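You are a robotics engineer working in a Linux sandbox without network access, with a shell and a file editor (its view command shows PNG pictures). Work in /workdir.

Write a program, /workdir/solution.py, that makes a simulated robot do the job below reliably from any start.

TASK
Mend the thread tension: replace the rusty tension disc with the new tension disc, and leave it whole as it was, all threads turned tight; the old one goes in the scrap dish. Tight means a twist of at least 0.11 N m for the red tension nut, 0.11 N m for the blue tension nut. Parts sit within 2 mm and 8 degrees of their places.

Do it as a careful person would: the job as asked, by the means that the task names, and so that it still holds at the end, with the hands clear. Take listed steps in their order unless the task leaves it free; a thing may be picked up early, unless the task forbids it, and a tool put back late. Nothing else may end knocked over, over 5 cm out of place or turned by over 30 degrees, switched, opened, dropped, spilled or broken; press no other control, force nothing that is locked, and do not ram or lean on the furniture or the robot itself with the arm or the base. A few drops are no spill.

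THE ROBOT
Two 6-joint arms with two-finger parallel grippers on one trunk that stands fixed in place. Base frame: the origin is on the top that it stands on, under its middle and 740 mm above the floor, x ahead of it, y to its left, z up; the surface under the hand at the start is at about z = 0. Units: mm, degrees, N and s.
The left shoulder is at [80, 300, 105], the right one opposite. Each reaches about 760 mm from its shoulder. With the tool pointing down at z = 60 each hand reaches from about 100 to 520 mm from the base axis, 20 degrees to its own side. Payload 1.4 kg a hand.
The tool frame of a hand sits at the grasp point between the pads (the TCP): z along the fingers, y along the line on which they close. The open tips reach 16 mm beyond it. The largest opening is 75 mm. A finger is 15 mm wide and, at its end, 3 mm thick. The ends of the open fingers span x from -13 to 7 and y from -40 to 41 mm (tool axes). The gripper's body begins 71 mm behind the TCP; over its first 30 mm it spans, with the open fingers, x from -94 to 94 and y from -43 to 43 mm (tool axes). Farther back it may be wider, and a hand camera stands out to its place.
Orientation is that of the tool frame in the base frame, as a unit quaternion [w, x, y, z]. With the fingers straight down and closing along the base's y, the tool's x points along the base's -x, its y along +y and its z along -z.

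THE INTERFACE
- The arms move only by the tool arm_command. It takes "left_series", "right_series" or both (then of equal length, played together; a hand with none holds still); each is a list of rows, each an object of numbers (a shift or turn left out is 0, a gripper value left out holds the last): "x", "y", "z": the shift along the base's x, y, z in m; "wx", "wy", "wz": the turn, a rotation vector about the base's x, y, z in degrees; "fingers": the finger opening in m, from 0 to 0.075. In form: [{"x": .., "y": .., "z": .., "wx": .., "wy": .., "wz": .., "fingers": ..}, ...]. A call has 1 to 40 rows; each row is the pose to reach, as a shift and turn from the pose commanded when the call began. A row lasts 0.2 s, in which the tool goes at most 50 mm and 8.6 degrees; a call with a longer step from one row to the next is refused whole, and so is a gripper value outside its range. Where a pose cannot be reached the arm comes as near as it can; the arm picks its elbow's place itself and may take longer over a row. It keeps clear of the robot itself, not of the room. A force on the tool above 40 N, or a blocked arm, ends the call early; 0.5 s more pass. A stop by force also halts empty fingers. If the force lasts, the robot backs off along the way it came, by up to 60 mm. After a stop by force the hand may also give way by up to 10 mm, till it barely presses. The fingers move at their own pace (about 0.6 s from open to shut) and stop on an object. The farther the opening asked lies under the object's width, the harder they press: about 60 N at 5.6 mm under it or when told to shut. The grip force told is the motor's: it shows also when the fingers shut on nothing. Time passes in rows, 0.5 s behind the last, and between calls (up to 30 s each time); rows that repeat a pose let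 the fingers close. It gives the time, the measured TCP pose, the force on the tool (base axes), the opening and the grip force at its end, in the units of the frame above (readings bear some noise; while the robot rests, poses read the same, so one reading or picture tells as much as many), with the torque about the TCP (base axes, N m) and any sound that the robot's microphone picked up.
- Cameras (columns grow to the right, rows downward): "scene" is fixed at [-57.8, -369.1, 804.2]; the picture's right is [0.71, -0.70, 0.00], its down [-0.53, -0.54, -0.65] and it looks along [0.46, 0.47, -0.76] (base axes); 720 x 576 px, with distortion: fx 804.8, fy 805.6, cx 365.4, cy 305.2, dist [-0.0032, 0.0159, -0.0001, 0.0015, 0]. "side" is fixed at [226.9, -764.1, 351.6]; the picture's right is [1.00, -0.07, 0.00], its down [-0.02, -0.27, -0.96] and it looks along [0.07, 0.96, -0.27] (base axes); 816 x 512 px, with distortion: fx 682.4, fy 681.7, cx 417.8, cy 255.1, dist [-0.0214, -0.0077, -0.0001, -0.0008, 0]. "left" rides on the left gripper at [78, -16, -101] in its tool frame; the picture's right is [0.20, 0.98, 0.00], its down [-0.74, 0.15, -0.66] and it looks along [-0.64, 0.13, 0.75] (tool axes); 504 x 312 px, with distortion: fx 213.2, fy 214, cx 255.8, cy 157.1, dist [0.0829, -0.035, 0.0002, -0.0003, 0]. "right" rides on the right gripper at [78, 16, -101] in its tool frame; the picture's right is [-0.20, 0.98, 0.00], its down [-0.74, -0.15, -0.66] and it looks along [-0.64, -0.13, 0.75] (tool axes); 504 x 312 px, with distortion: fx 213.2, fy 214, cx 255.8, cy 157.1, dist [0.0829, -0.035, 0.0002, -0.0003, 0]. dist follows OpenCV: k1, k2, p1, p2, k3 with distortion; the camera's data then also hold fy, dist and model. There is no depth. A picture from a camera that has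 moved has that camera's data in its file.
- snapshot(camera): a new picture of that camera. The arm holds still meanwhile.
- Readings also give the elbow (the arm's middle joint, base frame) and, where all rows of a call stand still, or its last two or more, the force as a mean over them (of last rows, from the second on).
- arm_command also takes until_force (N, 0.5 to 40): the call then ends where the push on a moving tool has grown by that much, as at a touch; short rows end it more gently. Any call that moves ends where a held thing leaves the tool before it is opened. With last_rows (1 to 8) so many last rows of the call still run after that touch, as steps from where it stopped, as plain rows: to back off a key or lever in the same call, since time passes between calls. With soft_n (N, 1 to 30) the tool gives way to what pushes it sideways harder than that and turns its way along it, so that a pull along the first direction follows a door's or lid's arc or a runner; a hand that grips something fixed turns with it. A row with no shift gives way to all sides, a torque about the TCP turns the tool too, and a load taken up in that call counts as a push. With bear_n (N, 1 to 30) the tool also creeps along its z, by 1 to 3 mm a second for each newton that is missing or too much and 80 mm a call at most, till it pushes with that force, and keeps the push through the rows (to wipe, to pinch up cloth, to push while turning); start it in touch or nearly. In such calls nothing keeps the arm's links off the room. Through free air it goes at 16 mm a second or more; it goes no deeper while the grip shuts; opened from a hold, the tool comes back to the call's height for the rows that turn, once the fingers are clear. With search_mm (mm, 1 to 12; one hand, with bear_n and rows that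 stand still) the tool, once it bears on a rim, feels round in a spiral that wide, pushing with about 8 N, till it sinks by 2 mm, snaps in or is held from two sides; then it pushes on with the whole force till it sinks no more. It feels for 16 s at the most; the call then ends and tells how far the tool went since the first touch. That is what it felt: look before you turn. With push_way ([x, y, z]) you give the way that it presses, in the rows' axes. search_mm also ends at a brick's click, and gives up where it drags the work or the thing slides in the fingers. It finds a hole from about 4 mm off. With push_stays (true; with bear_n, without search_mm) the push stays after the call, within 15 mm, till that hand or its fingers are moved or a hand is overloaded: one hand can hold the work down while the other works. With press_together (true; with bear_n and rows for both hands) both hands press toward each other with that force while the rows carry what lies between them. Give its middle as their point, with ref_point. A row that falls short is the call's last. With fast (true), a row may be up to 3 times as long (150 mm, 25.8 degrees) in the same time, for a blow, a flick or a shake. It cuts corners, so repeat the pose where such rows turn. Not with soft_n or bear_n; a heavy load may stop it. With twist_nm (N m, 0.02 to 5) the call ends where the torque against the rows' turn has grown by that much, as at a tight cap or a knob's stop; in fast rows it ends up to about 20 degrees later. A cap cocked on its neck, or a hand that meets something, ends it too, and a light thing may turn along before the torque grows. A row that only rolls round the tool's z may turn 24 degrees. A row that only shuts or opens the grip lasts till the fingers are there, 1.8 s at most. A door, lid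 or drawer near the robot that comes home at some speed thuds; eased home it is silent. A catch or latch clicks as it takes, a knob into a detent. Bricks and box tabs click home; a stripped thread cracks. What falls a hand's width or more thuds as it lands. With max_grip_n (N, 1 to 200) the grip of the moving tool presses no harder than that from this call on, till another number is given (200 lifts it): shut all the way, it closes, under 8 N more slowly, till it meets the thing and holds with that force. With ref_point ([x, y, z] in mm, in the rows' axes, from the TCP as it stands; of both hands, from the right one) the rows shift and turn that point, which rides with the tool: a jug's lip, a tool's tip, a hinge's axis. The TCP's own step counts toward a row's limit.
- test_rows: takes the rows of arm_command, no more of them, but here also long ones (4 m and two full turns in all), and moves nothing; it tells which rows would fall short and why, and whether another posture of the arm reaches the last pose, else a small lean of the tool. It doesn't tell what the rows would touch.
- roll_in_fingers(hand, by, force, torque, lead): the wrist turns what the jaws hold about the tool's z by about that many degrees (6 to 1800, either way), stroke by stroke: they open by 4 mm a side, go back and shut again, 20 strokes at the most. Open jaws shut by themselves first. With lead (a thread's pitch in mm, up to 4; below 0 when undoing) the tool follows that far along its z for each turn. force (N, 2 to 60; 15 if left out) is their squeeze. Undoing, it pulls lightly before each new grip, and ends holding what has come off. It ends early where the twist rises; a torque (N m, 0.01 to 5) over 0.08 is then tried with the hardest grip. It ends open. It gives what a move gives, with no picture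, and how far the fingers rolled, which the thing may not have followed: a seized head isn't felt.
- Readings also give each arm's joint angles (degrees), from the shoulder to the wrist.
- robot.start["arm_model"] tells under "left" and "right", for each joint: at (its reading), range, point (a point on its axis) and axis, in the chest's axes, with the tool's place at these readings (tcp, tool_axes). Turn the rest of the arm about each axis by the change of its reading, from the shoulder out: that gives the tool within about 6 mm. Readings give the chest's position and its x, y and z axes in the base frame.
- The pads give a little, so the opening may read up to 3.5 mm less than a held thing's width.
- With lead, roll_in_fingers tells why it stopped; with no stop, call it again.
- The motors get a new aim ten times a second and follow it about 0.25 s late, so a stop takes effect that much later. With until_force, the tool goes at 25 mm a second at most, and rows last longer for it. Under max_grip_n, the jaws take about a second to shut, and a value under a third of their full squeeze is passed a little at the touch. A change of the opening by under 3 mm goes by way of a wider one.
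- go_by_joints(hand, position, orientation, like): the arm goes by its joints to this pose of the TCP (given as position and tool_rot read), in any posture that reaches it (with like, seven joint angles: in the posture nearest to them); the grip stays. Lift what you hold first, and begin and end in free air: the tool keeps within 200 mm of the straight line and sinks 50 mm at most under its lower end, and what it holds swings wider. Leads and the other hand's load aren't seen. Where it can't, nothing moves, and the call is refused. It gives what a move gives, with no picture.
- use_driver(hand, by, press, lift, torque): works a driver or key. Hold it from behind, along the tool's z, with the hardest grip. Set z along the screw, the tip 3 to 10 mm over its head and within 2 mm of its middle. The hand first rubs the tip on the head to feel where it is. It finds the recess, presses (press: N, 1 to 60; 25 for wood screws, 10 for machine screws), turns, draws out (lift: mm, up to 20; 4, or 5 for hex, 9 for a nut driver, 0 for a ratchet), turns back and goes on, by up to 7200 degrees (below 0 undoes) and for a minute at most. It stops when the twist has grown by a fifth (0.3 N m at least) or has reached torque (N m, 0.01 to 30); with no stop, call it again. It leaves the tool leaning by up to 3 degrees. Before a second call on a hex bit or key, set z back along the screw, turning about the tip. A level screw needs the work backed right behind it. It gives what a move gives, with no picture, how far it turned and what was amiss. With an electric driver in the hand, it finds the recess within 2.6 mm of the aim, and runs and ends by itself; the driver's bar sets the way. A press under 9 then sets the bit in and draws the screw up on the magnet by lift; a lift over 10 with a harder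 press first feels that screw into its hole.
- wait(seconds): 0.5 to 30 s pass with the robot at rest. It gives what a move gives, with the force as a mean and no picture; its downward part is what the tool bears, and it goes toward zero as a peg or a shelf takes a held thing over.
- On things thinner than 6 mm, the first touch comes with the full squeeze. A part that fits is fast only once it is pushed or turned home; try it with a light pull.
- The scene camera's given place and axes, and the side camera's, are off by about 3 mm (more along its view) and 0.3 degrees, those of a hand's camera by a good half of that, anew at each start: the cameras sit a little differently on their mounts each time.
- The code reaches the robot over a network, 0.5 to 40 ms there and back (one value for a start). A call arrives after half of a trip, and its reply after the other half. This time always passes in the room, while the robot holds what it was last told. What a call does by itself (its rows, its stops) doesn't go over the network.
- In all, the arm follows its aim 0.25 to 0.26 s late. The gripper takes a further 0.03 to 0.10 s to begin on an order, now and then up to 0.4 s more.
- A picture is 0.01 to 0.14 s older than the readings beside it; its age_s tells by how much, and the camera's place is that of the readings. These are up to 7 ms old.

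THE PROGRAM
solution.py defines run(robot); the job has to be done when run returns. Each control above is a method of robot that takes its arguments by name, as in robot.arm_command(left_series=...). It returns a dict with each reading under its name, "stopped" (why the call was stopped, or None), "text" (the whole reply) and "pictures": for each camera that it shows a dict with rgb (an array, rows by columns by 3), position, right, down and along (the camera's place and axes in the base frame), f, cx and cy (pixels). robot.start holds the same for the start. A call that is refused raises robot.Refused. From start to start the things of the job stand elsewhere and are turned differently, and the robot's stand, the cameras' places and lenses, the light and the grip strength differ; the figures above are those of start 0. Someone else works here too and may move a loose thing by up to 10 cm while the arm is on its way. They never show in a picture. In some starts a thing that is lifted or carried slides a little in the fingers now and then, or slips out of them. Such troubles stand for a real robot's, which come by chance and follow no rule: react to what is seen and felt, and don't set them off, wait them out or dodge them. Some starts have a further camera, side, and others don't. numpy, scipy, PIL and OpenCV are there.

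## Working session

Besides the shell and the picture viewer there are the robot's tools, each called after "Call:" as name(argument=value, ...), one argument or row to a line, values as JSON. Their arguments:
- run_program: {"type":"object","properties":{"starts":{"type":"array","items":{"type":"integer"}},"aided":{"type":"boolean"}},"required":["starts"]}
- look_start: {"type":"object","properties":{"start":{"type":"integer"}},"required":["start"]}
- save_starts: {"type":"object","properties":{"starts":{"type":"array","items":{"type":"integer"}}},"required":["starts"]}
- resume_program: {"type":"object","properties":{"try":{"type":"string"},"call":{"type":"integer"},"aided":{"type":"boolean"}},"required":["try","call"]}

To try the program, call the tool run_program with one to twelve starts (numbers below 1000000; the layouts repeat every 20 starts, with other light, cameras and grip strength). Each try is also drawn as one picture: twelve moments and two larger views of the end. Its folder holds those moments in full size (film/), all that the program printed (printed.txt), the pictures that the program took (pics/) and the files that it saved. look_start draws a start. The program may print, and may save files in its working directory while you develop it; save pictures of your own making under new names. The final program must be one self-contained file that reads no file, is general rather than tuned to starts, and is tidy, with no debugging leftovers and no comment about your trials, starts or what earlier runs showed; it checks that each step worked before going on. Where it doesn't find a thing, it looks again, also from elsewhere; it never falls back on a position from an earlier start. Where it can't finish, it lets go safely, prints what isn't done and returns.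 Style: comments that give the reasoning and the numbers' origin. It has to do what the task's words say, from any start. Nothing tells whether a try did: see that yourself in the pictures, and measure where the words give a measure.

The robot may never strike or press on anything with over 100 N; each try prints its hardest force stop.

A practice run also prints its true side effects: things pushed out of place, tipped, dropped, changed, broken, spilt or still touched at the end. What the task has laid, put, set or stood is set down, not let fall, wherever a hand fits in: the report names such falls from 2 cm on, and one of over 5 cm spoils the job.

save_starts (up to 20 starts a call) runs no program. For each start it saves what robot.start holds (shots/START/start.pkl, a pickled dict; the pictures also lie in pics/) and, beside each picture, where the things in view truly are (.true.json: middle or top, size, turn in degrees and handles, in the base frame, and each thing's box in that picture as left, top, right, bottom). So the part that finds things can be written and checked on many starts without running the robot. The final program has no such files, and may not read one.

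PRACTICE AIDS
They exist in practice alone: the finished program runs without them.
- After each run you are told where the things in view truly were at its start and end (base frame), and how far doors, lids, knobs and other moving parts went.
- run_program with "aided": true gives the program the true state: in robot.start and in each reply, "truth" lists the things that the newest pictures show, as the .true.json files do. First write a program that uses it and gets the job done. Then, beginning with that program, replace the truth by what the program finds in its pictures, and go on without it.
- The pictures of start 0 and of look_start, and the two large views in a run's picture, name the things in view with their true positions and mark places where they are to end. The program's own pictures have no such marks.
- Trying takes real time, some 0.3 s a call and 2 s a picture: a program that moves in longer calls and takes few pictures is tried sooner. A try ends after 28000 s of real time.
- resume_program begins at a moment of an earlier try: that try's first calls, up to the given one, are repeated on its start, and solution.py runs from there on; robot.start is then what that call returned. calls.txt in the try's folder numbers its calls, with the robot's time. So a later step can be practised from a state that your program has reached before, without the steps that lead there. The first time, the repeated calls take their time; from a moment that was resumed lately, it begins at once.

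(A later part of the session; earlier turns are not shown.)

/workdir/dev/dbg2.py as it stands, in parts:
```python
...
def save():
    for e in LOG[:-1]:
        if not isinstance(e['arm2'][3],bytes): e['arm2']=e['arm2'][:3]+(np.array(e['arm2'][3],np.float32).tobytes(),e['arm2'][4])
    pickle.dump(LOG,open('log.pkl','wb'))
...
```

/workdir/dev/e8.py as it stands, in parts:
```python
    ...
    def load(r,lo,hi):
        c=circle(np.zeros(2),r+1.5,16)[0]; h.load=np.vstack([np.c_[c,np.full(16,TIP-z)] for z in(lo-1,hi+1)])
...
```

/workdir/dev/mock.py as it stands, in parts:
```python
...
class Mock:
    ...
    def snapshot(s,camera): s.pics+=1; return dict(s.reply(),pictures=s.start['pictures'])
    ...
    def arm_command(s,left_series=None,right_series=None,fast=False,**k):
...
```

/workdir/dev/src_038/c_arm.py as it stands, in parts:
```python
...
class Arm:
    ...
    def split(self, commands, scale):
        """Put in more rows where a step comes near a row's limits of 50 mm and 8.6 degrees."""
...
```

Call:
run_program(
  starts=[212,213,214,215,216,217,218,219,220,222,226,229],
)

```text
start 212: the program ran to its end; ended at 749 s after 482 calls; force stops 0; side effects: none; picture: runs/038_start212/film.png
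truly, at the start (base frame, mm): tension block middle [290.0, -3.0, 52.0], turned -92.0 degrees; felt pad middle [291.0, 42.0, 54.0], turned -92.0 degrees; tension disc middle [240.0, 173.0, 22.0], turned -92.0 degrees; tension disc middle [291.0, 42.0, 61.0], turned -92.0 degrees; felt pad middle [291.0, 42.0, 65.0], turned -92.0 degrees; spring cup middle [291.0, 42.0, 70.0], turned -92.0 degrees; cone spring middle [291.0, 42.0, 79.0], turned -92.0 degrees; felt pad middle [289.0, -48.0, 54.0], turned -92.0 degrees; tension disc middle [289.0, -48.0, 58.0], turned -92.0 degrees; tension disc middle [289.0, -48.0, 61.0], turned -92.0 degrees; felt pad middle [289.0, -48.0, 65.0], turned -92.0 degrees; spring cup middle [289.0, -48.0, 71.0], turned -92.0 degrees; cone spring middle [289.0, -48.0, 79.0], turned -92.0 degrees; stop washer middle [289.0, -48.0, 90.0], turned -92.0 degrees; red tension nut middle [291.0, 42.0, 100.0], turned -92.0 degrees; blue tension nut middle [289.0, -48.0, 99.0], turned -92.0 degrees
truly, at the end (base frame, mm): tension block middle [290.0, -3.0, 52.0], turned -92.0 degrees; felt pad middle [291.0, 41.0, 54.0], turned -92.0 degrees; tension disc middle [291.0, 42.0, 58.0], turned -112.0 degrees; tension disc middle [291.0, 42.0, 61.0], turned -92.0 degrees; felt pad middle [291.0, 41.0, 65.0], turned -94.0 degrees; spring cup middle [291.0, 42.0, 71.0], turned -86.0 degrees; cone spring middle [292.0, 41.0, 79.0], turned -93.0 degrees; stop washer middle [291.0, 41.0, 90.0], turned -93.0 degrees; felt pad middle [289.0, -48.0, 54.0], turned -92.0 degrees; tension disc middle [289.0, -48.0, 58.0], turned -92.0 degrees; tension disc middle [289.0, -48.0, 61.0], turned -92.0 degrees; felt pad middle [289.0, -48.0, 65.0], turned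 -92.0 degrees; spring cup middle [289.0, -48.0, 71.0], turned -92.0 degrees; cone spring middle [289.0, -48.0, 79.0], turned -92.0 degrees; stop washer middle [289.0, -48.0, 90.0], turned -92.0 degrees; red tension nut middle [291.0, 42.0, 99.0], turned -128.0 degrees
Done.

start 213: the program ran to its end; ended at 639 s after 412 calls; force stops 0; side effects: none; picture: runs/038_start213/film.png
truly, at the start (base frame, mm): tension block middle [262.0, 38.0, 52.0], turned -74.0 degrees; felt pad middle [249.0, 82.0, 54.0], turned -74.0 degrees; tension disc middle [231.0, 201.0, 22.0], turned -85.0 degrees; tension disc middle [249.0, 82.0, 61.0], turned -74.0 degrees; felt pad middle [249.0, 82.0, 65.0], turned -74.0 degrees; spring cup middle [249.0, 82.0, 70.0], turned -74.0 degrees; cone spring middle [249.0, 82.0, 79.0], turned -74.0 degrees; stop washer middle [249.0, 82.0, 90.0], turned -74.0 degrees; felt pad middle [274.0, -5.0, 54.0], turned -74.0 degrees; tension disc middle [274.0, -5.0, 58.0], turned -74.0 degrees; tension disc middle [274.0, -5.0, 61.0], turned -74.0 degrees; felt pad middle [274.0, -5.0, 65.0], turned -74.0 degrees; spring cup middle [274.0, -5.0, 71.0], turned -74.0 degrees; cone spring middle [274.0, -5.0, 79.0], turned -74.0 degrees; stop washer middle [274.0, -5.0, 90.0], turned -74.0 degrees; red tension nut middle [249.0, 82.0, 100.0], turned -74.0 degrees
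truly, at the end (base frame, mm): tension block middle [261.0, 38.0, 52.0], turned -74.0 degrees; felt pad middle [249.0, 82.0, 54.0], turned -74.0 degrees; tension disc middle [249.0, 82.0, 58.0], turned -95.0 degrees; tension disc middle [249.0, 82.0, 61.0], turned -75.0 degrees; felt pad middle [249.0, 82.0, 65.0], turned -76.0 degrees; spring cup middle [249.0, 82.0, 71.0], turned -75.0 degrees; cone spring middle [248.0, 83.0, 79.0], turned -75.0 degrees; stop washer middle [249.0, 82.0, 90.0], turned -76.0 degrees; felt pad middle [274.0, -5.0, 54.0], turned -74.0 degrees; tension disc middle [274.0, -5.0, 58.0], turned -74.0 degrees; tension disc middle [274.0, -5.0, 61.0], turned -74.0 degrees; felt pad middle [274.0, -5.0, 65.0], turned -74.0 degrees; spring cup middle [274.0, -5.0, 71.0], turned -74.0 degrees; cone spring middle [274.0, -5.0, 79.0], turned -74.0 degrees; stop washer middle [274.0, -5.0, 90.0], turned -74.0 degrees; red tension nut middle [249.0, 82.0, 99.0], turned -98.0 degrees
Done.

start 214: the program ran to its end; ended at 693 s after 441 calls; force stops 0; side effects: none; picture: runs/038_start214/film.png
truly, at the start (base frame, mm): tension block middle [257.0, 2.0, 52.0], turned -76.0 degrees; felt pad middle [247.0, 46.0, 54.0], turned -76.0 degrees; tension disc middle [282.0, 175.0, 22.0], turned -88.0 degrees; tension disc middle [247.0, 46.0, 61.0], turned -76.0 degrees; felt pad middle [247.0, 46.0, 65.0], turned -76.0 degrees; spring cup middle [247.0, 46.0, 70.0], turned -76.0 degrees; cone spring middle [247.0, 46.0, 79.0], turned -76.0 degrees; stop washer middle [247.0, 46.0, 90.0], turned -76.0 degrees; tension disc middle [268.0, -42.0, 58.0], turned -76.0 degrees; tension disc middle [268.0, -42.0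, 61.0], turned -76.0 degrees; felt pad middle [268.0, -42.0, 65.0], turned -76.0 degrees; spring cup middle [268.0, -42.0, 71.0], turned -76.0 degrees; cone spring middle [268.0, -42.0, 79.0], turned -76.0 degrees; stop washer middle [268.0, -42.0, 90.0], turned -76.0 degrees; red tension nut middle [247.0, 46.0, 100.0], turned -76.0 degrees; blue tension nut middle [268.0, -42.0, 99.0], turned -76.0 degrees
truly, at the end (base frame, mm): tension block middle [257.0, 2.0, 52.0], turned -76.0 degrees; felt pad middle [247.0, 46.0, 54.0], turned -77.0 degrees; tension disc middle [247.0, 45.0, 58.0], turned -97.0 degrees; tension disc middle [247.0, 46.0, 61.0], turned -77.0 degrees; felt pad middle [247.0, 46.0, 65.0], turned -78.0 degrees; spring cup middle [247.0, 46.0, 71.0], turned -77.0 degrees; cone spring middle [248.0, 45.0, 79.0], turned -77.0 degrees; stop washer middle [247.0, 46.0, 90.0], turned -77.0 degrees; tension disc middle [268.0, -42.0, 58.0], turned -76.0 degrees; tension disc middle [268.0, -42.0, 61.0], turned -76.0 degrees; felt pad middle [268.0, -42.0, 65.0], turned -76.0 degrees; spring cup middle [268.0, -42.0, 71.0], turned -76.0 degrees; cone spring middle [268.0, -42.0, 79.0], turned -77.0 degrees; stop washer middle [268.0, -42.0, 90.0], turned -77.0 degrees; red tension nut middle [247.0, 46.0, 99.0], turned -99.0 degrees; blue tension nut middle [268.0, -42.0, 99.0], turned -103.0 degrees
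Done.

start 215: the program ran to its end; ended at 678 s after 438 calls; force stops 0; side effects: none; picture: runs/038_start215/film.png
truly, at the start (base frame, mm): tension block middle [345.0, 120.0, 52.0], turned -61.0 degrees; felt pad middle [324.0, 159.0, 54.0], turned -61.0 degrees; tension disc middle [281.0, 310.0, 22.0], turned -86.0 degrees; tension disc middle [324.0, 159.0, 61.0], turned -61.0 degrees; felt pad middle [324.0, 159.0, 65.0], turned -61.0 degrees; spring cup middle [324.0, 159.0, 70.0], turned -61.0 degrees; cone spring middle [324.0, 159.0, 79.0], turned -61.0 degrees; stop washer middle [324.0, 159.0, 90.0], turned -61.0 degrees; felt pad middle [367.0, 80.0, 54.0], turned -61.0 degrees; tension disc middle [367.0, 80.0, 58.0], turned -61.0 degrees; tension disc middle [367.0, 80.0, 61.0], turned -61.0 degrees; felt pad middle [367.0, 80.0, 65.0], turned -61.0 degrees; spring cup middle [367.0, 80.0, 71.0], turned -61.0 degrees; cone spring middle [367.0, 80.0, 79.0], turned -61.0 degrees; stop washer middle [367.0, 80.0, 90.0], turned -61.0 degrees; red tension nut middle [324.0, 159.0, 100.0], turned -61.0 degrees
truly, at the end (base frame, mm): tension block middle [345.0, 120.0, 52.0], turned -61.0 degrees; felt pad middle [323.0, 159.0, 54.0], turned -64.0 degrees; tension disc middle [324.0, 159.0, 58.0], turned -81.0 degrees; tension disc middle [324.0, 159.0, 61.0], turned -62.0 degrees; felt pad middle [324.0, 159.0, 65.0], turned -62.0 degrees; spring cup middle [324.0, 159.0, 71.0], turned -62.0 degrees; cone spring middle [323.0, 159.0, 79.0], turned -63.0 degrees; stop washer middle [324.0, 159.0, 90.0], turned -62.0 degrees; felt pad middle [367.0, 80.0, 54.0], turned -61.0 degrees; tension disc middle [367.0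, 80.0, 58.0], turned -61.0 degrees; tension disc middle [367.0, 80.0, 61.0], turned -61.0 degrees; felt pad middle [367.0, 80.0, 65.0], turned -61.0 degrees; spring cup middle [367.0, 80.0, 71.0], turned -61.0 degrees; cone spring middle [367.0, 80.0, 79.0], turned -61.0 degrees; stop washer middle [367.0, 80.0, 90.0], turned -61.0 degrees; red tension nut middle [324.0, 159.0, 99.0], turned -84.0 degrees
Done.

start 216: the program ran to its end; ended at 751 s after 479 calls; force stops 0; side effects: none; picture: runs/038_start216/film.png
truly, at the start (base frame, mm): tension block middle [256.0, 89.0, 52.0], turned -79.0 degrees; felt pad middle [247.0, 134.0, 54.0], turned -79.0 degrees; tension disc middle [234.0, 280.0, 22.0], turned -88.0 degrees; tension disc middle [247.0, 133.0, 61.0], turned -79.0 degrees; felt pad middle [247.0, 134.0, 65.0], turned -79.0 degrees; spring cup middle [247.0, 134.0, 70.0], turned -79.0 degrees; cone spring middle [247.0, 134.0, 79.0], turned -79.0 degrees; stop washer middle [247.0, 133.0, 90.0], turned -79.0 degrees; felt pad middle [264.0, 45.0, 54.0], turned -79.0 degrees; tension disc middle [264.0, 45.0, 58.0], turned -79.0 degrees; tension disc middle [264.0, 45.0, 61.0], turned -79.0 degrees; felt pad middle [264.0, 45.0, 65.0], turned -79.0 degrees; spring cup middle [264.0, 45.0, 71.0], turned -79.0 degrees; cone spring middle [264.0, 45.0, 79.0], turned -79.0 degrees; stop washer middle [264.0, 45.0, 90.0], turned -79.0 degrees; red tension nut middle [247.0, 134.0, 100.0], turned -79.0 degrees
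truly, at the end (base frame, mm): tension block middle [256.0, 90.0, 52.0], turned -79.0 degrees; felt pad middle [248.0, 134.0, 54.0], turned -86.0 degrees; tension disc middle [248.0, 134.0, 58.0], turned -129.0 degrees; tension disc middle [248.0, 134.0, 61.0], turned -105.0 degrees; felt pad middle [248.0, 134.0, 65.0], turned -82.0 degrees; spring cup middle [248.0, 134.0, 71.0], turned -81.0 degrees; cone spring middle [248.0, 134.0, 79.0], turned -81.0 degrees; stop washer middle [248.0, 134.0, 90.0], turned -82.0 degrees; felt pad middle [265.0, 45.0, 54.0], turned -79.0 degrees; tension disc middle [265.0, 45.0, 58.0], turned -79.0 degrees; tension disc middle [265.0, 45.0, 61.0], turned -79.0 degrees; felt pad middle [265.0, 45.0, 65.0], turned -79.0 degrees; spring cup middle [265.0, 45.0, 71.0], turned -79.0 degrees; cone spring middle [265.0, 45.0, 79.0], turned -79.0 degrees; stop washer middle [265.0, 45.0, 90.0], turned -80.0 degrees; red tension nut middle [248.0, 134.0, 99.0], turned -106.0 degrees
Done.

start 217: the program ran to its end; ended at 716 s after 464 calls; force stops 0; side effects: none; picture: runs/038_start217/film.png
truly, at the start (base frame, mm): tension block middle [204.0, -4.0, 52.0], turned -95.0 degrees; felt pad middle [208.0, 41.0, 54.0], turned -95.0 degrees; tension disc middle [229.0, 193.0, 22.0], turned -90.0 degrees; tension disc middle [208.0, 41.0, 61.0], turned -95.0 degrees; felt pad middle [208.0, 41.0, 65.0], turned -95.0 degrees; spring cup middle [208.0, 41.0, 70.0], turned -95.0 degrees; cone spring middle [208.0, 41.0, 79.0], turned -95.0 degrees; stop washer middle [208.0, 41.0, 90.0], turned -95.0 degrees; felt pad middle [200.0, -49.0, 54.0], turned -95.0 degrees; tension disc middle [200.0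, -49.0, 58.0], turned -95.0 degrees; tension disc middle [200.0, -49.0, 61.0], turned -95.0 degrees; felt pad middle [200.0, -49.0, 65.0], turned -95.0 degrees; spring cup middle [200.0, -49.0, 71.0], turned -95.0 degrees; cone spring middle [200.0, -49.0, 79.0], turned -95.0 degrees; stop washer middle [200.0, -49.0, 90.0], turned -95.0 degrees; red tension nut middle [208.0, 41.0, 100.0], turned -95.0 degrees
truly, at the end (base frame, mm): tension block middle [204.0, -4.0, 52.0], turned -95.0 degrees; felt pad middle [208.0, 41.0, 54.0], turned -95.0 degrees; tension disc middle [208.0, 41.0, 58.0], turned -116.0 degrees; tension disc middle [207.0, 41.0, 61.0], turned -96.0 degrees; felt pad middle [207.0, 41.0, 65.0], turned -96.0 degrees; spring cup middle [208.0, 41.0, 71.0], turned -96.0 degrees; cone spring middle [208.0, 41.0, 79.0], turned -96.0 degrees; stop washer middle [208.0, 41.0, 90.0], turned -96.0 degrees; felt pad middle [200.0, -49.0, 54.0], turned -95.0 degrees; tension disc middle [200.0, -49.0, 58.0], turned -95.0 degrees; tension disc middle [200.0, -49.0, 61.0], turned -95.0 degrees; felt pad middle [200.0, -49.0, 65.0], turned -95.0 degrees; spring cup middle [200.0, -49.0, 71.0], turned -95.0 degrees; cone spring middle [200.0, -49.0, 79.0], turned -95.0 degrees; stop washer middle [200.0, -49.0, 90.0], turned -95.0 degrees; red tension nut middle [207.0, 41.0, 99.0], turned -129.0 degrees
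Done.

start 218: the program ran to its end; ended at 726 s after 460 calls; force stops 0; side effects: none; picture: runs/038_start218/film.png
truly, at the start (base frame, mm): tension block middle [150.0, 63.0, 52.0], turned -90.0 degrees; tension disc middle [178.0, 248.0, 22.0], turned -85.0 degrees; tension disc middle [150.0, 108.0, 61.0], turned -90.0 degrees; felt pad middle [150.0, 108.0, 65.0], turned -90.0 degrees; spring cup middle [150.0, 108.0, 70.0], turned -90.0 degrees; cone spring middle [150.0, 108.0, 79.0], turned -90.0 degrees; stop washer middle [150.0, 108.0, 90.0], turned -90.0 degrees; tension disc middle [150.0, 18.0, 58.0], turned -90.0 degrees; tension disc middle [150.0, 18.0, 61.0], turned -90.0 degrees; felt pad middle [150.0, 18.0, 65.0], turned -90.0 degrees; spring cup middle [150.0, 18.0, 71.0], turned -90.0 degrees; cone spring middle [150.0, 18.0, 79.0], turned -90.0 degrees; stop washer middle [150.0, 18.0, 90.0], turned -90.0 degrees; red tension nut middle [150.0, 108.0, 100.0], turned -90.0 degrees; blue tension nut middle [150.0, 18.0, 99.0], turned -90.0 degrees; rusty tension disc middle [150.0, 108.0, 58.0], turned -90.0 degrees
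truly, at the end (base frame, mm): tension block middle [150.0, 63.0, 52.0], turned -90.0 degrees; tension disc middle [150.0, 109.0, 58.0], turned -122.0 degrees; tension disc middle [150.0, 108.0, 61.0], turned -91.0 degrees; felt pad middle [150.0, 108.0, 65.0], turned -91.0 degrees; spring cup middle [150.0, 108.0, 71.0], turned -91.0 degrees; cone spring middle [151.0, 108.0, 79.0], turned -90.0 degrees; stop washer middle [150.0, 108.0, 90.0], turned -91.0 degrees; tension disc middle [150.0, 18.0, 58.0], turned -90.0 degrees; tension disc middle [150.0, 18.0, 61.0], turned -90.0 degrees; felt pad middle [150.0, 18.0, 65.0], turned -90.0 degrees; spring cup middle [150.0, 18.0, 71.0], turned -90.0 degrees; cone spring middle [150.0, 18.0, 79.0], turned -90.0 degrees; stop washer middle [150.0, 18.0, 90.0], turned -90.0 degrees; red tension nut middle [150.0, 108.0, 99.0], turned -108.0 degrees; blue tension nut middle [150.0, 18.0, 99.0], turned -119.0 degrees; rusty tension disc middle [225.0, -152.0, 6.0], turned -40.0 degrees
Done.

start 219: the program ran to its end; ended at 862 s after 525 calls; force stops 0; side effects: none; picture: runs/038_start219/film.png
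truly, at the start (base frame, mm): tension block middle [139.0, 92.0, 52.0], turned -104.0 degrees; felt pad middle [150.0, 136.0, 54.0], turned -104.0 degrees; tension disc middle [202.0, 289.0, 22.0], turned -88.0 degrees; tension disc middle [150.0, 136.0, 61.0], turned -104.0 degrees; felt pad middle [150.0, 136.0, 65.0], turned -104.0 degrees; spring cup middle [150.0, 136.0, 70.0], turned -104.0 degrees; cone spring middle [150.0, 136.0, 79.0], turned -104.0 degrees; stop washer middle [150.0, 136.0, 90.0], turned -104.0 degrees; felt pad middle [128.0, 48.0, 54.0], turned -104.0 degrees; tension disc middle [128.0, 48.0, 58.0], turned -104.0 degrees; tension disc middle [128.0, 48.0, 61.0], turned -104.0 degrees; felt pad middle [128.0, 48.0, 65.0], turned -104.0 degrees; spring cup middle [128.0, 48.0, 71.0], turned -104.0 degrees; cone spring middle [128.0, 48.0, 79.0], turned -104.0 degrees; stop washer middle [128.0, 48.0, 90.0], turned -104.0 degrees; red tension nut middle [150.0, 136.0, 100.0], turned -104.0 degrees
truly, at the end (base frame, mm): tension block middle [139.0, 92.0, 52.0], turned -104.0 degrees; felt pad middle [150.0, 136.0, 54.0], turned -105.0 degrees; tension disc middle [150.0, 136.0, 58.0], turned -154.0 degrees; tension disc middle [150.0, 135.0, 61.0], turned -106.0 degrees; felt pad middle [150.0, 135.0, 65.0], turned -106.0 degrees; spring cup middle [150.0, 135.0, 71.0], turned -106.0 degrees; cone spring middle [152.0, 135.0, 79.0], turned -75.0 degrees; stop washer middle [150.0, 135.0, 90.0], turned -106.0 degrees; felt pad middle [128.0, 48.0, 54.0], turned -104.0 degrees; tension disc middle [128.0, 48.0, 58.0], turned -104.0 degrees; tension disc middle [128.0, 48.0, 61.0], turned -104.0 degrees; felt pad middle [128.0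, 48.0, 65.0], turned -104.0 degrees; spring cup middle [128.0, 48.0, 71.0], turned -104.0 degrees; cone spring middle [128.0, 48.0, 79.0], turned -104.0 degrees; stop washer middle [128.0, 48.0, 90.0], turned -104.0 degrees; red tension nut middle [150.0, 136.0, 99.0], turned -146.0 degrees
With the spring: the spring is not where it should be.
Done.

start 220: the program ran to its end; ended at 689 s after 453 calls; force stops 0; side effects: none; picture: runs/038_start220/film.png
truly, at the start (base frame, mm): tension block middle [340.0, 38.0, 52.0], turned -90.0 degrees; felt pad middle [341.0, 83.0, 54.0], turned -90.0 degrees; tension disc middle [287.0, 213.0, 22.0], turned -90.0 degrees; tension disc middle [341.0, 83.0, 61.0], turned -90.0 degrees; felt pad middle [341.0, 83.0, 65.0], turned -90.0 degrees; spring cup middle [341.0, 83.0, 70.0], turned -90.0 degrees; cone spring middle [341.0, 83.0, 79.0], turned -90.0 degrees; stop washer middle [341.0, 83.0, 90.0], turned -90.0 degrees; felt pad middle [340.0, -7.0, 54.0], turned -90.0 degrees; tension disc middle [340.0, -7.0, 58.0], turned -90.0 degrees; tension disc middle [340.0, -7.0, 61.0], turned -90.0 degrees; felt pad middle [340.0, -7.0, 65.0], turned -90.0 degrees; spring cup middle [340.0, -7.0, 71.0], turned -90.0 degrees; cone spring middle [340.0, -7.0, 79.0], turned -90.0 degrees; stop washer middle [340.0, -7.0, 90.0], turned -90.0 degrees; red tension nut middle [341.0, 83.0, 100.0], turned -90.0 degrees
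truly, at the end (base frame, mm): tension block middle [340.0, 38.0, 52.0], turned -90.0 degrees; felt pad middle [341.0, 83.0, 54.0], turned -91.0 degrees; tension disc middle [341.0, 83.0, 58.0], turned -110.0 degrees; tension disc middle [340.0, 83.0, 61.0], turned -93.0 degrees; felt pad middle [340.0, 83.0, 65.0], turned -95.0 degrees; spring cup middle [340.0, 83.0, 71.0], turned -92.0 degrees; cone spring middle [340.0, 83.0, 79.0], turned -92.0 degrees; stop washer middle [340.0, 83.0, 90.0], turned -94.0 degrees; felt pad middle [340.0, -7.0, 54.0], turned -90.0 degrees; tension disc middle [340.0, -7.0, 58.0], turned -90.0 degrees; tension disc middle [340.0, -7.0, 61.0], turned -90.0 degrees; felt pad middle [340.0, -7.0, 65.0], turned -90.0 degrees; spring cup middle [340.0, -7.0, 71.0], turned -90.0 degrees; cone spring middle [340.0, -7.0, 79.0], turned -91.0 degrees; stop washer middle [340.0, -7.0, 90.0], turned -91.0 degrees; red tension nut middle [341.0, 83.0, 99.0], turned -134.0 degrees
Done.

start 222: the program ran to its end; ended at 657 s after 417 calls; force stops 0; side effects: none; picture: runs/038_start222/film.png
truly, at the start (base frame, mm): tension block middle [297.0, 101.0, 52.0], turned -87.0 degrees; felt pad middle [294.0, 146.0, 54.0], turned -87.0 degrees; tension disc middle [296.0, 282.0, 22.0], turned -87.0 degrees; tension disc middle [294.0, 146.0, 61.0], turned -87.0 degrees; felt pad middle [294.0, 146.0, 65.0], turned -87.0 degrees; spring cup middle [294.0, 146.0, 70.0], turned -87.0 degrees; cone spring middle [294.0, 146.0, 79.0], turned -87.0 degrees; stop washer middle [294.0, 146.0, 90.0], turned -87.0 degrees; felt pad middle [300.0, 57.0, 54.0], turned -87.0 degrees; tension disc middle [300.0, 57.0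, 58.0], turned -87.0 degrees; tension disc middle [300.0, 57.0, 61.0], turned -87.0 degrees; felt pad middle [300.0, 57.0, 65.0], turned -87.0 degrees; spring cup middle [300.0, 57.0, 71.0], turned -87.0 degrees; cone spring middle [300.0, 57.0, 79.0], turned -87.0 degrees; stop washer middle [300.0, 57.0, 90.0], turned -87.0 degrees; red tension nut middle [294.0, 146.0, 100.0], turned -87.0 degrees
truly, at the end (base frame, mm): tension block middle [297.0, 101.0, 52.0], turned -87.0 degrees; felt pad middle [294.0, 146.0, 54.0], turned -87.0 degrees; tension disc middle [295.0, 146.0, 58.0], turned -107.0 degrees; tension disc middle [295.0, 146.0, 61.0], turned -88.0 degrees; felt pad middle [295.0, 146.0, 65.0], turned -88.0 degrees; spring cup middle [295.0, 146.0, 71.0], turned -88.0 degrees; cone spring middle [296.0, 146.0, 79.0], turned -89.0 degrees; stop washer middle [294.0, 146.0, 90.0], turned -88.0 degrees; felt pad middle [300.0, 57.0, 54.0], turned -87.0 degrees; tension disc middle [300.0, 57.0, 58.0], turned -87.0 degrees; tension disc middle [300.0, 57.0, 61.0], turned -87.0 degrees; felt pad middle [300.0, 57.0, 65.0], turned -87.0 degrees; spring cup middle [300.0, 57.0, 71.0], turned -87.0 degrees; cone spring middle [300.0, 57.0, 79.0], turned -87.0 degrees; stop washer middle [300.0, 57.0, 90.0], turned -87.0 degrees; red tension nut middle [294.0, 146.0, 99.0], turned -128.0 degrees
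Done.

start 226: the program ran to its end; ended at 688 s after 444 calls; force stops 0; side effects: none; picture: runs/038_start226/film.png
truly, at the start (base frame, mm): tension block middle [300.0, 97.0, 52.0], turned -85.0 degrees; felt pad middle [295.0, 142.0, 54.0], turned -85.0 degrees; tension disc middle [228.0, 266.0, 22.0], turned -85.0 degrees; tension disc middle [295.0, 142.0, 61.0], turned -85.0 degrees; felt pad middle [295.0, 142.0, 65.0], turned -85.0 degrees; spring cup middle [295.0, 142.0, 70.0], turned -85.0 degrees; cone spring middle [295.0, 142.0, 79.0], turned -85.0 degrees; stop washer middle [295.0, 142.0, 90.0], turned -85.0 degrees; felt pad middle [304.0, 53.0, 54.0], turned -85.0 degrees; tension disc middle [304.0, 53.0, 58.0], turned -85.0 degrees; tension disc middle [304.0, 53.0, 61.0], turned -85.0 degrees; felt pad middle [304.0, 53.0, 65.0], turned -85.0 degrees; spring cup middle [304.0, 53.0, 71.0], turned -85.0 degrees; cone spring middle [304.0, 53.0, 79.0], turned -85.0 degrees; stop washer middle [304.0, 53.0, 90.0], turned -85.0 degrees; red tension nut middle [295.0, 142.0, 100.0], turned -85.0 degrees
truly, at the end (base frame, mm): tension block middle [300.0, 97.0, 52.0], turned -85.0 degrees; felt pad middle [296.0, 143.0, 54.0], turned -86.0 degrees; tension disc middle [296.0, 142.0, 58.0], turned -123.0 degrees; tension disc middle [296.0, 142.0, 61.0], turned -87.0 degrees; felt pad middle [296.0, 142.0, 65.0], turned -86.0 degrees; spring cup middle [296.0, 142.0, 71.0], turned -87.0 degrees; cone spring middle [296.0, 142.0, 79.0], turned -87.0 degrees; stop washer middle [295.0, 142.0, 90.0], turned -88.0 degrees; felt pad middle [304.0, 53.0, 54.0], turned -85.0 degrees; tension disc middle [304.0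, 53.0, 58.0], turned -85.0 degrees; tension disc middle [304.0, 53.0, 61.0], turned -85.0 degrees; felt pad middle [304.0, 53.0, 65.0], turned -85.0 degrees; spring cup middle [304.0, 53.0, 71.0], turned -85.0 degrees; cone spring middle [304.0, 53.0, 79.0], turned -85.0 degrees; stop washer middle [304.0, 53.0, 90.0], turned -85.0 degrees; red tension nut middle [295.0, 142.0, 99.0], turned -119.0 degrees
Done.

start 229: the program ran to its end; ended at 656 s after 424 calls; force stops 0; side effects: none; picture: runs/038_start229/film.png
truly, at the start (base frame, mm): tension block middle [231.0, 79.0, 52.0], turned -71.0 degrees; felt pad middle [216.0, 122.0, 54.0], turned -71.0 degrees; tension disc middle [283.0, 267.0, 22.0], turned -96.0 degrees; tension disc middle [216.0, 122.0, 61.0], turned -71.0 degrees; felt pad middle [216.0, 122.0, 65.0], turned -71.0 degrees; spring cup middle [216.0, 122.0, 70.0], turned -71.0 degrees; cone spring middle [216.0, 122.0, 79.0], turned -71.0 degrees; stop washer middle [216.0, 122.0, 90.0], turned -71.0 degrees; felt pad middle [246.0, 37.0, 54.0], turned -71.0 degrees; tension disc middle [246.0, 37.0, 58.0], turned -71.0 degrees; tension disc middle [246.0, 37.0, 61.0], turned -71.0 degrees; felt pad middle [246.0, 37.0, 65.0], turned -71.0 degrees; spring cup middle [246.0, 37.0, 71.0], turned -71.0 degrees; cone spring middle [246.0, 37.0, 79.0], turned -71.0 degrees; stop washer middle [246.0, 37.0, 90.0], turned -71.0 degrees; red tension nut middle [216.0, 122.0, 100.0], turned -71.0 degrees
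truly, at the end (base frame, mm): tension block middle [231.0, 79.0, 52.0], turned -71.0 degrees; felt pad middle [217.0, 122.0, 54.0], turned -71.0 degrees; tension disc middle [217.0, 122.0, 58.0], turned -91.0 degrees; tension disc middle [217.0, 121.0, 61.0], turned -73.0 degrees; felt pad middle [217.0, 122.0, 65.0], turned -73.0 degrees; spring cup middle [217.0, 122.0, 71.0], turned -72.0 degrees; cone spring middle [215.0, 122.0, 79.0], turned -75.0 degrees; stop washer middle [216.0, 122.0, 90.0], turned -73.0 degrees; felt pad middle [246.0, 37.0, 54.0], turned -71.0 degrees; tension disc middle [246.0, 37.0, 58.0], turned -71.0 degrees; tension disc middle [246.0, 37.0, 61.0], turned -71.0 degrees; felt pad middle [246.0, 37.0, 65.0], turned -71.0 degrees; spring cup middle [246.0, 37.0, 71.0], turned -71.0 degrees; cone spring middle [246.0, 37.0, 79.0], turned -71.0 degrees; stop washer middle [246.0, 37.0, 90.0], turned -71.0 degrees; red tension nut middle [217.0, 122.0, 99.0], turned -91.0 degrees
Done.
```

```bash
cd /workdir && python3 - <<'E'
from PIL import Image, ImageDraw
import glob,numpy as np
fs=sorted(glob.glob('runs/038_start219/pics/*_left.png')); print(len(fs))
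L=[l.split() for l in open('runs/038_start219/calls.txt')]
snaps=[(l[0],l[1]) for l in L if l[3]=='snapshot']
print([(f.split('/')[-1][:3],)+s for f,s in zip(fs[-len(snaps):],snaps)][28:48])
sel=list(range(32,44))+list(range(len(fs)-44,len(fs)-20,1))
W=Image.new('RGB',(6*330,6*230))
for i,k in enumerate(sel):
    im=Image.open(fs[k]).convert('RGB').crop((90,20,420,250)); ImageDraw.Draw(im).text((3,3),fs[k].split('/')[-1][:3],fill=(255,255,0))
    W.paste(im,((i%6)*330,(i//6)*230))
W.save('dev/m219.png')
E
```

```text
136
[('142', '116', '200.9'), ('147', '120', '206.6'), ('149', '122', '210.9'), ('151', '124', '213.6'), ('157', '129', '222.7'), ('159', '131', '226.2'), ('162', '134', '229.8'), ('167', '138', '235.4'), ('169', '140', '239.3'), ('171', '142', '242.0'), ('174', '144', '244.7'), ('178', '148', '250.7'), ('180', '150', '253.4'), ('188', '157', '264.7'), ('190', '159', '268.2'), ('192', '161', '270.9'), ('196', '164', '274.8'), ('200', '168', '279.4'), ('202', '170', '283.5'), ('204', '172', '286.2')]
```

View /workdir/dev/m219.png

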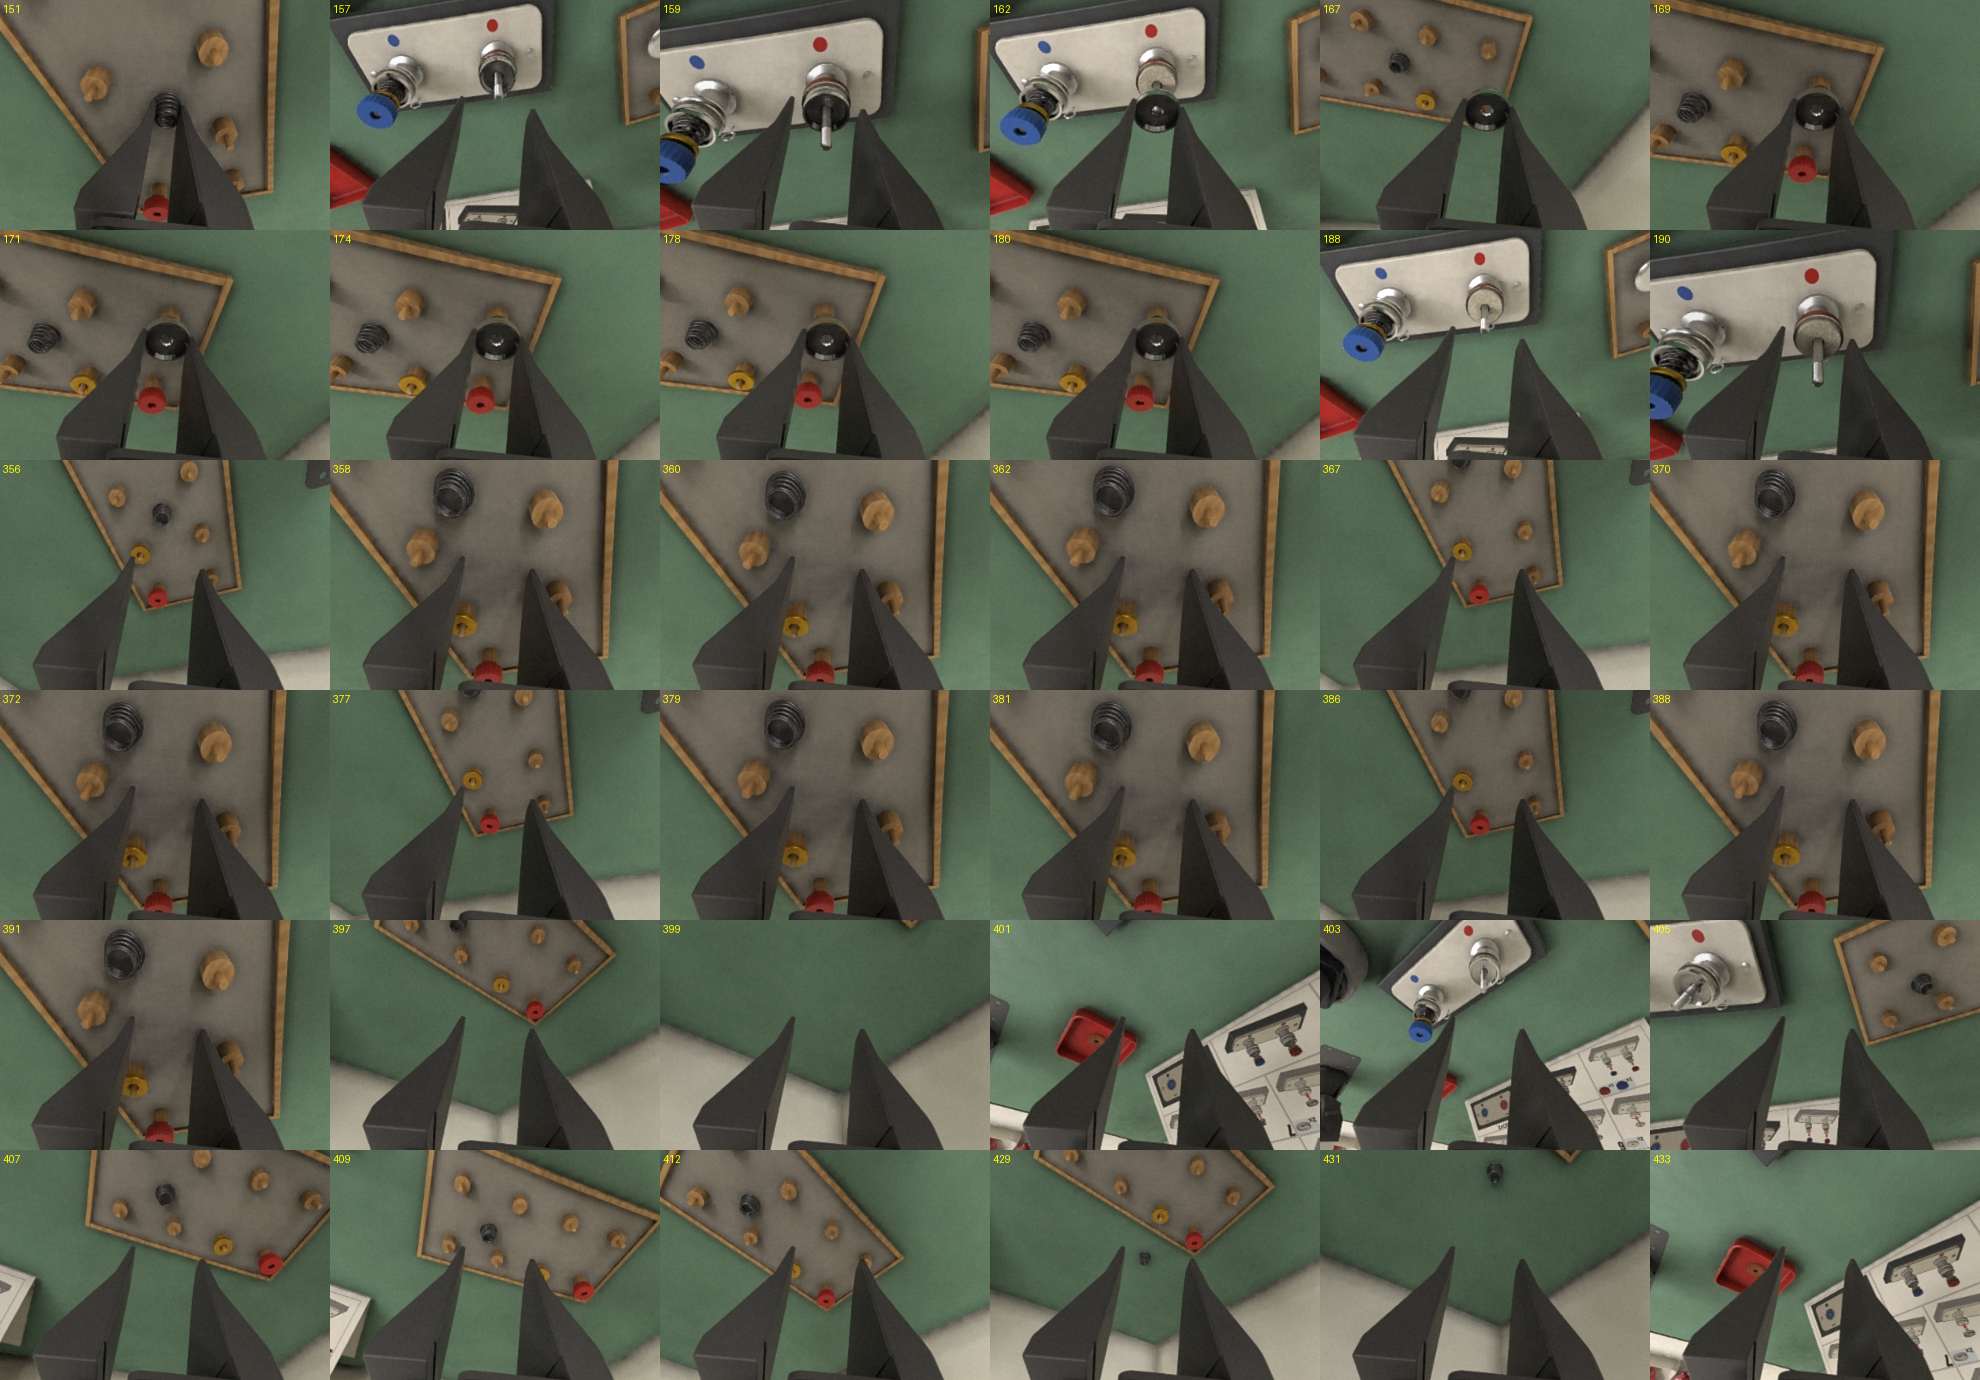

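```bash
cd /workdir && cat > dev/measure.py <<'E'
import numpy as np
def run(robot):
    seen={}
    for cam in ("scene","left"):
        for t in robot.snapshot(camera=cam).get("truth") or []:
            seen[(t["name"],tuple(np.round(t["centre"],1)))]=t
    T=list(seen.values())
    b=[t for t in T if t["name"].startswith("tension block")][0]
    print({k:v for k,v in b.items() if k not in("box",)})
    nut=[t for t in T if t["name"].startswith("red")][0]
    for t in T:
        d=np.array(t["centre"])-nut["centre"]
        if np.hypot(*d[:2])<20: print(t["name"],t["centre"],"from nut %.2f"%np.hypot(*d[:2]),"tilt",t.get("tilt"))
E
cp dev/measure.py solution.py; tail -1 runs/038_start219/calls.txt;  tail -1 runs/038_start222/calls.txt; tail -1 runs/038_start229/calls.txt; python3 - <<'E'
import json,glob
for s in (19,2,9):
    for f in glob.glob(f'/workdir/shots/{s}/**/*scene.true.json',recursive=True):
        T=json.load(open(f)); T=T if isinstance(T,list) else T.get('things',T)
        print(s,[{k:v for k,v in t.items() if k!='box'} for t in T if 'spring' in str(t.get('name')) and 'cone' in t['name']][:1])
E
```

```text
525 861.9 s arm_command
417 656.9 s arm_command
424 655.6 s arm_command
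19 [{'name': 'cone spring', 'centre': [150.0, 136.0, 79.0], 'size': [21.0, 20.0, 18.0], 'yaw': -104.0, 'tilt': 0, 'foot_top_z': [70.0, 88.0]}]
2 [{'name': 'cone spring', 'centre': [294.0, 146.0, 79.0], 'size': [21.0, 20.0, 18.0], 'yaw': -87.0, 'tilt': 0, 'foot_top_z': [70.0, 88.0]}]
9 [{'name': 'cone spring', 'centre': [216.0, 122.0, 79.0], 'size': [21.0, 20.0, 18.0], 'yaw': -71.0, 'tilt': 0, 'foot_top_z': [70.0, 88.0]}]
```

Call:
resume_program(
  try="038_start219",
  call=525,
  aided=true,
)

```text
start 219: the program ran to its end; ended at 862 s after 2 calls; force stops 0; side effects: none; picture: runs/039_start219/film.png
truly, at the start (base frame, mm): tension block middle [139.0, 92.0, 52.0], turned -104.0 degrees; felt pad middle [150.0, 136.0, 54.0], turned -104.0 degrees; tension disc middle [202.0, 289.0, 22.0], turned -88.0 degrees; tension disc middle [150.0, 136.0, 61.0], turned -104.0 degrees; felt pad middle [150.0, 136.0, 65.0], turned -104.0 degrees; spring cup middle [150.0, 136.0, 70.0], turned -104.0 degrees; cone spring middle [150.0, 136.0, 79.0], turned -104.0 degrees; stop washer middle [150.0, 136.0, 90.0], turned -104.0 degrees; felt pad middle [128.0, 48.0, 54.0], turned -104.0 degrees; tension disc middle [128.0, 48.0, 58.0], turned -104.0 degrees; tension disc middle [128.0, 48.0, 61.0], turned -104.0 degrees; felt pad middle [128.0, 48.0, 65.0], turned -104.0 degrees; spring cup middle [128.0, 48.0, 71.0], turned -104.0 degrees; cone spring middle [128.0, 48.0, 79.0], turned -104.0 degrees; stop washer middle [128.0, 48.0, 90.0], turned -104.0 degrees; red tension nut middle [150.0, 136.0, 100.0], turned -104.0 degrees
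truly, at the end (base frame, mm): tension block middle [139.0, 92.0, 52.0], turned -104.0 degrees; felt pad middle [150.0, 136.0, 54.0], turned -105.0 degrees; tension disc middle [150.0, 136.0, 58.0], turned -154.0 degrees; tension disc middle [150.0, 135.0, 61.0], turned -106.0 degrees; felt pad middle [150.0, 135.0, 65.0], turned -106.0 degrees; spring cup middle [150.0, 135.0, 71.0], turned -106.0 degrees; cone spring middle [152.0, 135.0, 79.0], turned -75.0 degrees; stop washer middle [150.0, 135.0, 90.0], turned -106.0 degrees; felt pad middle [128.0, 48.0, 54.0], turned -104.0 degrees; tension disc middle [128.0, 48.0, 58.0], turned -104.0 degrees; tension disc middle [128.0, 48.0, 61.0], turned -104.0 degrees; felt pad middle [128.0, 48.0, 65.0], turned -104.0 degrees; spring cup middle [128.0, 48.0, 71.0], turned -104.0 degrees; cone spring middle [128.0, 48.0, 79.0], turned -104.0 degrees; stop washer middle [128.0, 48.0, 90.0], turned -104.0 degrees; red tension nut middle [150.0, 136.0, 99.0], turned -146.0 degrees
{'name': 'tension block', 'centre': [139.0, 92.0, 52.0], 'size': [200.0, 100.0, 104.0], 'yaw': -104.0, 'tilt': 0, 'foot_top_z': [0.0, 104.0]}
felt pad [150.0, 136.0, 54.0] from nut 0.00 tilt 0
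tension disc [150.0, 136.0, 58.0] from nut 0.00 tilt 180
tension disc [150.0, 135.0, 61.0] from nut 1.00 tilt 0
felt pad [150.0, 135.0, 65.0] from nut 1.00 tilt 0
spring cup [150.0, 135.0, 71.0] from nut 1.00 tilt 0
cone spring [152.0, 135.0, 79.0] from nut 2.24 tilt 0
stop washer [150.0, 135.0, 90.0] from nut 1.00 tilt 0
red tension nut [150.0, 136.0, 99.0] from nut 0.00 tilt 0
```

```bash
cd /workdir && cp dev/solution_038.py solution.py && awk '$1>=395 && $1<=450 {printf "%s%s(%s) ", $1, ($4=="snapshot"?"S":""), $2}' runs/038_start219/calls.txt; echo; python3 - <<'E'
import json,glob
f=glob.glob('/workdir/shots/19/**/*scene.true.json',recursive=True)[0]
T=json.load(open(f)); T=T if isinstance(T,list) else T.get('things',T)
print([(t['name'],t['centre'],t['tilt']) for t in T if 'disc' in t['name']])
E
```

```text
395(646.6) 396S(646.6) 397(649.7) 398(651.3) 399(653.0) 400(656.2) 401(658.8) 402(659.7) 403(661.9) 404(664.2) 405(668.9) 406S(668.9) 407(671.5) 408S(671.6) 409(674.2) 410S(674.3) 411(676.9) 412S(676.9) 413(678.8) 414(680.1) 415(681.9) 416(682.8) 417(684.4) 418(687.6) 419S(687.6) 420(691.9) 421S(691.9) 422(693.5) 423(695.0) 424(697.4) 425(700.7) 426S(700.7) 427(703.4) 428S(703.4) 429(705.3) 430(706.6) 431(707.6) 432(708.5) 433(709.9) 434(713.7) 435S(713.7) 436(718.0) 437S(718.1) 438(719.1) 439(720.7) 440(723.1) 441(726.9) 442S(726.9) 443(729.5) 444S(729.6) 445(731.4) 446(732.4) 447(734.6) 448(735.8) 449(739.0) 450(740.4) 
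[('tension disc', [202.0, 289.0, 22.0], 180), ('tension disc', [150.0, 136.0, 61.0], 0), ('tension disc', [128.0, 48.0, 58.0], 180), ('tension disc', [128.0, 48.0, 61.0], 0)]
```

```bash
cd /workdir && cat > dev/play.py <<'E'
import numpy as np
def run(robot):
    def spring():
        T=robot.snapshot(camera="left").get("truth") or []
        T+=robot.snapshot(camera="scene").get("truth") or []
        s=[t for t in T if t["name"].startswith("cone") and t["centre"][1]>100]
        b=[t for t in T if t["name"].startswith("tension block")]
        return (s[0]["centre"],s[0]["tilt"],b[0]["centre"][:2]) if s and b else None
    print("rest",spring())
    last=np.zeros(2); P=[]
    for a in np.radians(np.arange(0,361,18)):
        p=0.0075*np.array([np.cos(a),np.sin(a)]); d=p-last; last=p
        robot.arm_command(left_series=[{"x":float(d[0]*k),"y":float(d[1]*k)} for k in (0.5,1,1)])
        s=spring(); print(int(round(np.degrees(a))),s[0][:2],s[1],s[2],end=" | "); P.append(s[0][:2])
    P=np.array(P); A=np.c_[2*P,np.ones(len(P))]; c=np.linalg.lstsq(A,(P**2).sum(1),rcond=None)[0]
    print("\ncentre",c[:2],"radius",np.linalg.norm(P-c[:2],axis=1).mean())
E
cp dev/play.py solution.py
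```

```text
(no output)
```

Call:
resume_program(
  try="038_start219",
  call=415,
  aided=true,
)

```text
start 219: the program ran to its end; ended at 708 s after 65 calls; force stops 0; side effects: tension red spring is still touched; picture: runs/040_start219/film.png
truly, at the start (base frame, mm): tension block middle [139.0, 92.0, 52.0], turned -104.0 degrees; felt pad middle [150.0, 136.0, 54.0], turned -104.0 degrees; tension disc middle [202.0, 289.0, 22.0], turned -88.0 degrees; tension disc middle [150.0, 136.0, 61.0], turned -104.0 degrees; felt pad middle [150.0, 136.0, 65.0], turned -104.0 degrees; spring cup middle [150.0, 136.0, 70.0], turned -104.0 degrees; cone spring middle [150.0, 136.0, 79.0], turned -104.0 degrees; stop washer middle [150.0, 136.0, 90.0], turned -104.0 degrees; felt pad middle [128.0, 48.0, 54.0], turned -104.0 degrees; tension disc middle [128.0, 48.0, 58.0], turned -104.0 degrees; tension disc middle [128.0, 48.0, 61.0], turned -104.0 degrees; felt pad middle [128.0, 48.0, 65.0], turned -104.0 degrees; spring cup middle [128.0, 48.0, 71.0], turned -104.0 degrees; cone spring middle [128.0, 48.0, 79.0], turned -104.0 degrees; stop washer middle [128.0, 48.0, 90.0], turned -104.0 degrees; red tension nut middle [150.0, 136.0, 100.0], turned -104.0 degrees
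truly, at the end (base frame, mm): tension block middle [139.0, 92.0, 52.0], turned -104.0 degrees; felt pad middle [150.0, 136.0, 54.0], turned -104.0 degrees; tension disc middle [150.0, 135.0, 58.0], turned -154.0 degrees; tension disc middle [150.0, 135.0, 61.0], turned -105.0 degrees; felt pad middle [150.0, 135.0, 65.0], turned -105.0 degrees; spring cup middle [150.0, 136.0, 71.0], turned -105.0 degrees; cone spring middle [152.0, 136.0, 79.0], turned -74.0 degrees; stop washer middle [270.0, 410.0, 22.0], turned -68.0 degrees; felt pad middle [128.0, 48.0, 54.0], turned -104.0 degrees; tension disc middle [128.0, 48.0, 58.0], turned -104.0 degrees; tension disc middle [128.0, 48.0, 61.0], turned -104.0 degrees; felt pad middle [128.0, 48.0, 65.0], turned -104.0 degrees; spring cup middle [128.0, 48.0, 71.0], turned -104.0 degrees; cone spring middle [128.0, 48.0, 79.0], turned -104.0 degrees; stop washer middle [128.0, 48.0, 90.0], turned -104.0 degrees; red tension nut middle [267.0, 469.0, 28.0], turned -74.0 degrees
rest ([152.0, 135.0, 80.0], 1, [139.0, 92.0])
0 [152.0, 135.0] 2 [139.0, 92.0] | 18 [152.0, 135.0] 2 [139.0, 92.0] | 36 [152.0, 135.0] 2 [139.0, 92.0] | 54 [152.0, 136.0] 2 [139.0, 92.0] | 72 [152.0, 137.0] 2 [139.0, 92.0] | 90 [152.0, 137.0] 3 [139.0, 92.0] | 108 [151.0, 137.0] 2 [139.0, 92.0] | 126 [151.0, 137.0] 2 [139.0, 92.0] | 144 [151.0, 137.0] 2 [139.0, 92.0] | 162 [150.0, 137.0] 2 [139.0, 92.0] | 180 [150.0, 137.0] 2 [139.0, 92.0] | 198 [150.0, 136.0] 2 [139.0, 92.0] | 216 [150.0, 136.0] 2 [139.0, 92.0] | 234 [150.0, 136.0] 1 [139.0, 92.0] | 252 [150.0, 136.0] 1 [139.0, 92.0] | 270 [150.0, 136.0] 1 [139.0, 92.0] | 288 [151.0, 135.0] 0 [139.0, 92.0] | 306 [151.0, 135.0] 0 [139.0, 92.0] | 324 [151.0, 135.0] 1 [139.0, 92.0] | 342 [152.0, 136.0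] 1 [139.0, 92.0] | 360 [152.0, 136.0] 2 [139.0, 92.0] | 
centre [151.09917355 136.04907025] radius 1.1386769095044265
```

```bash
cd /workdir && cp dev/solution_038.py solution.py
```

```text
(no output)
```

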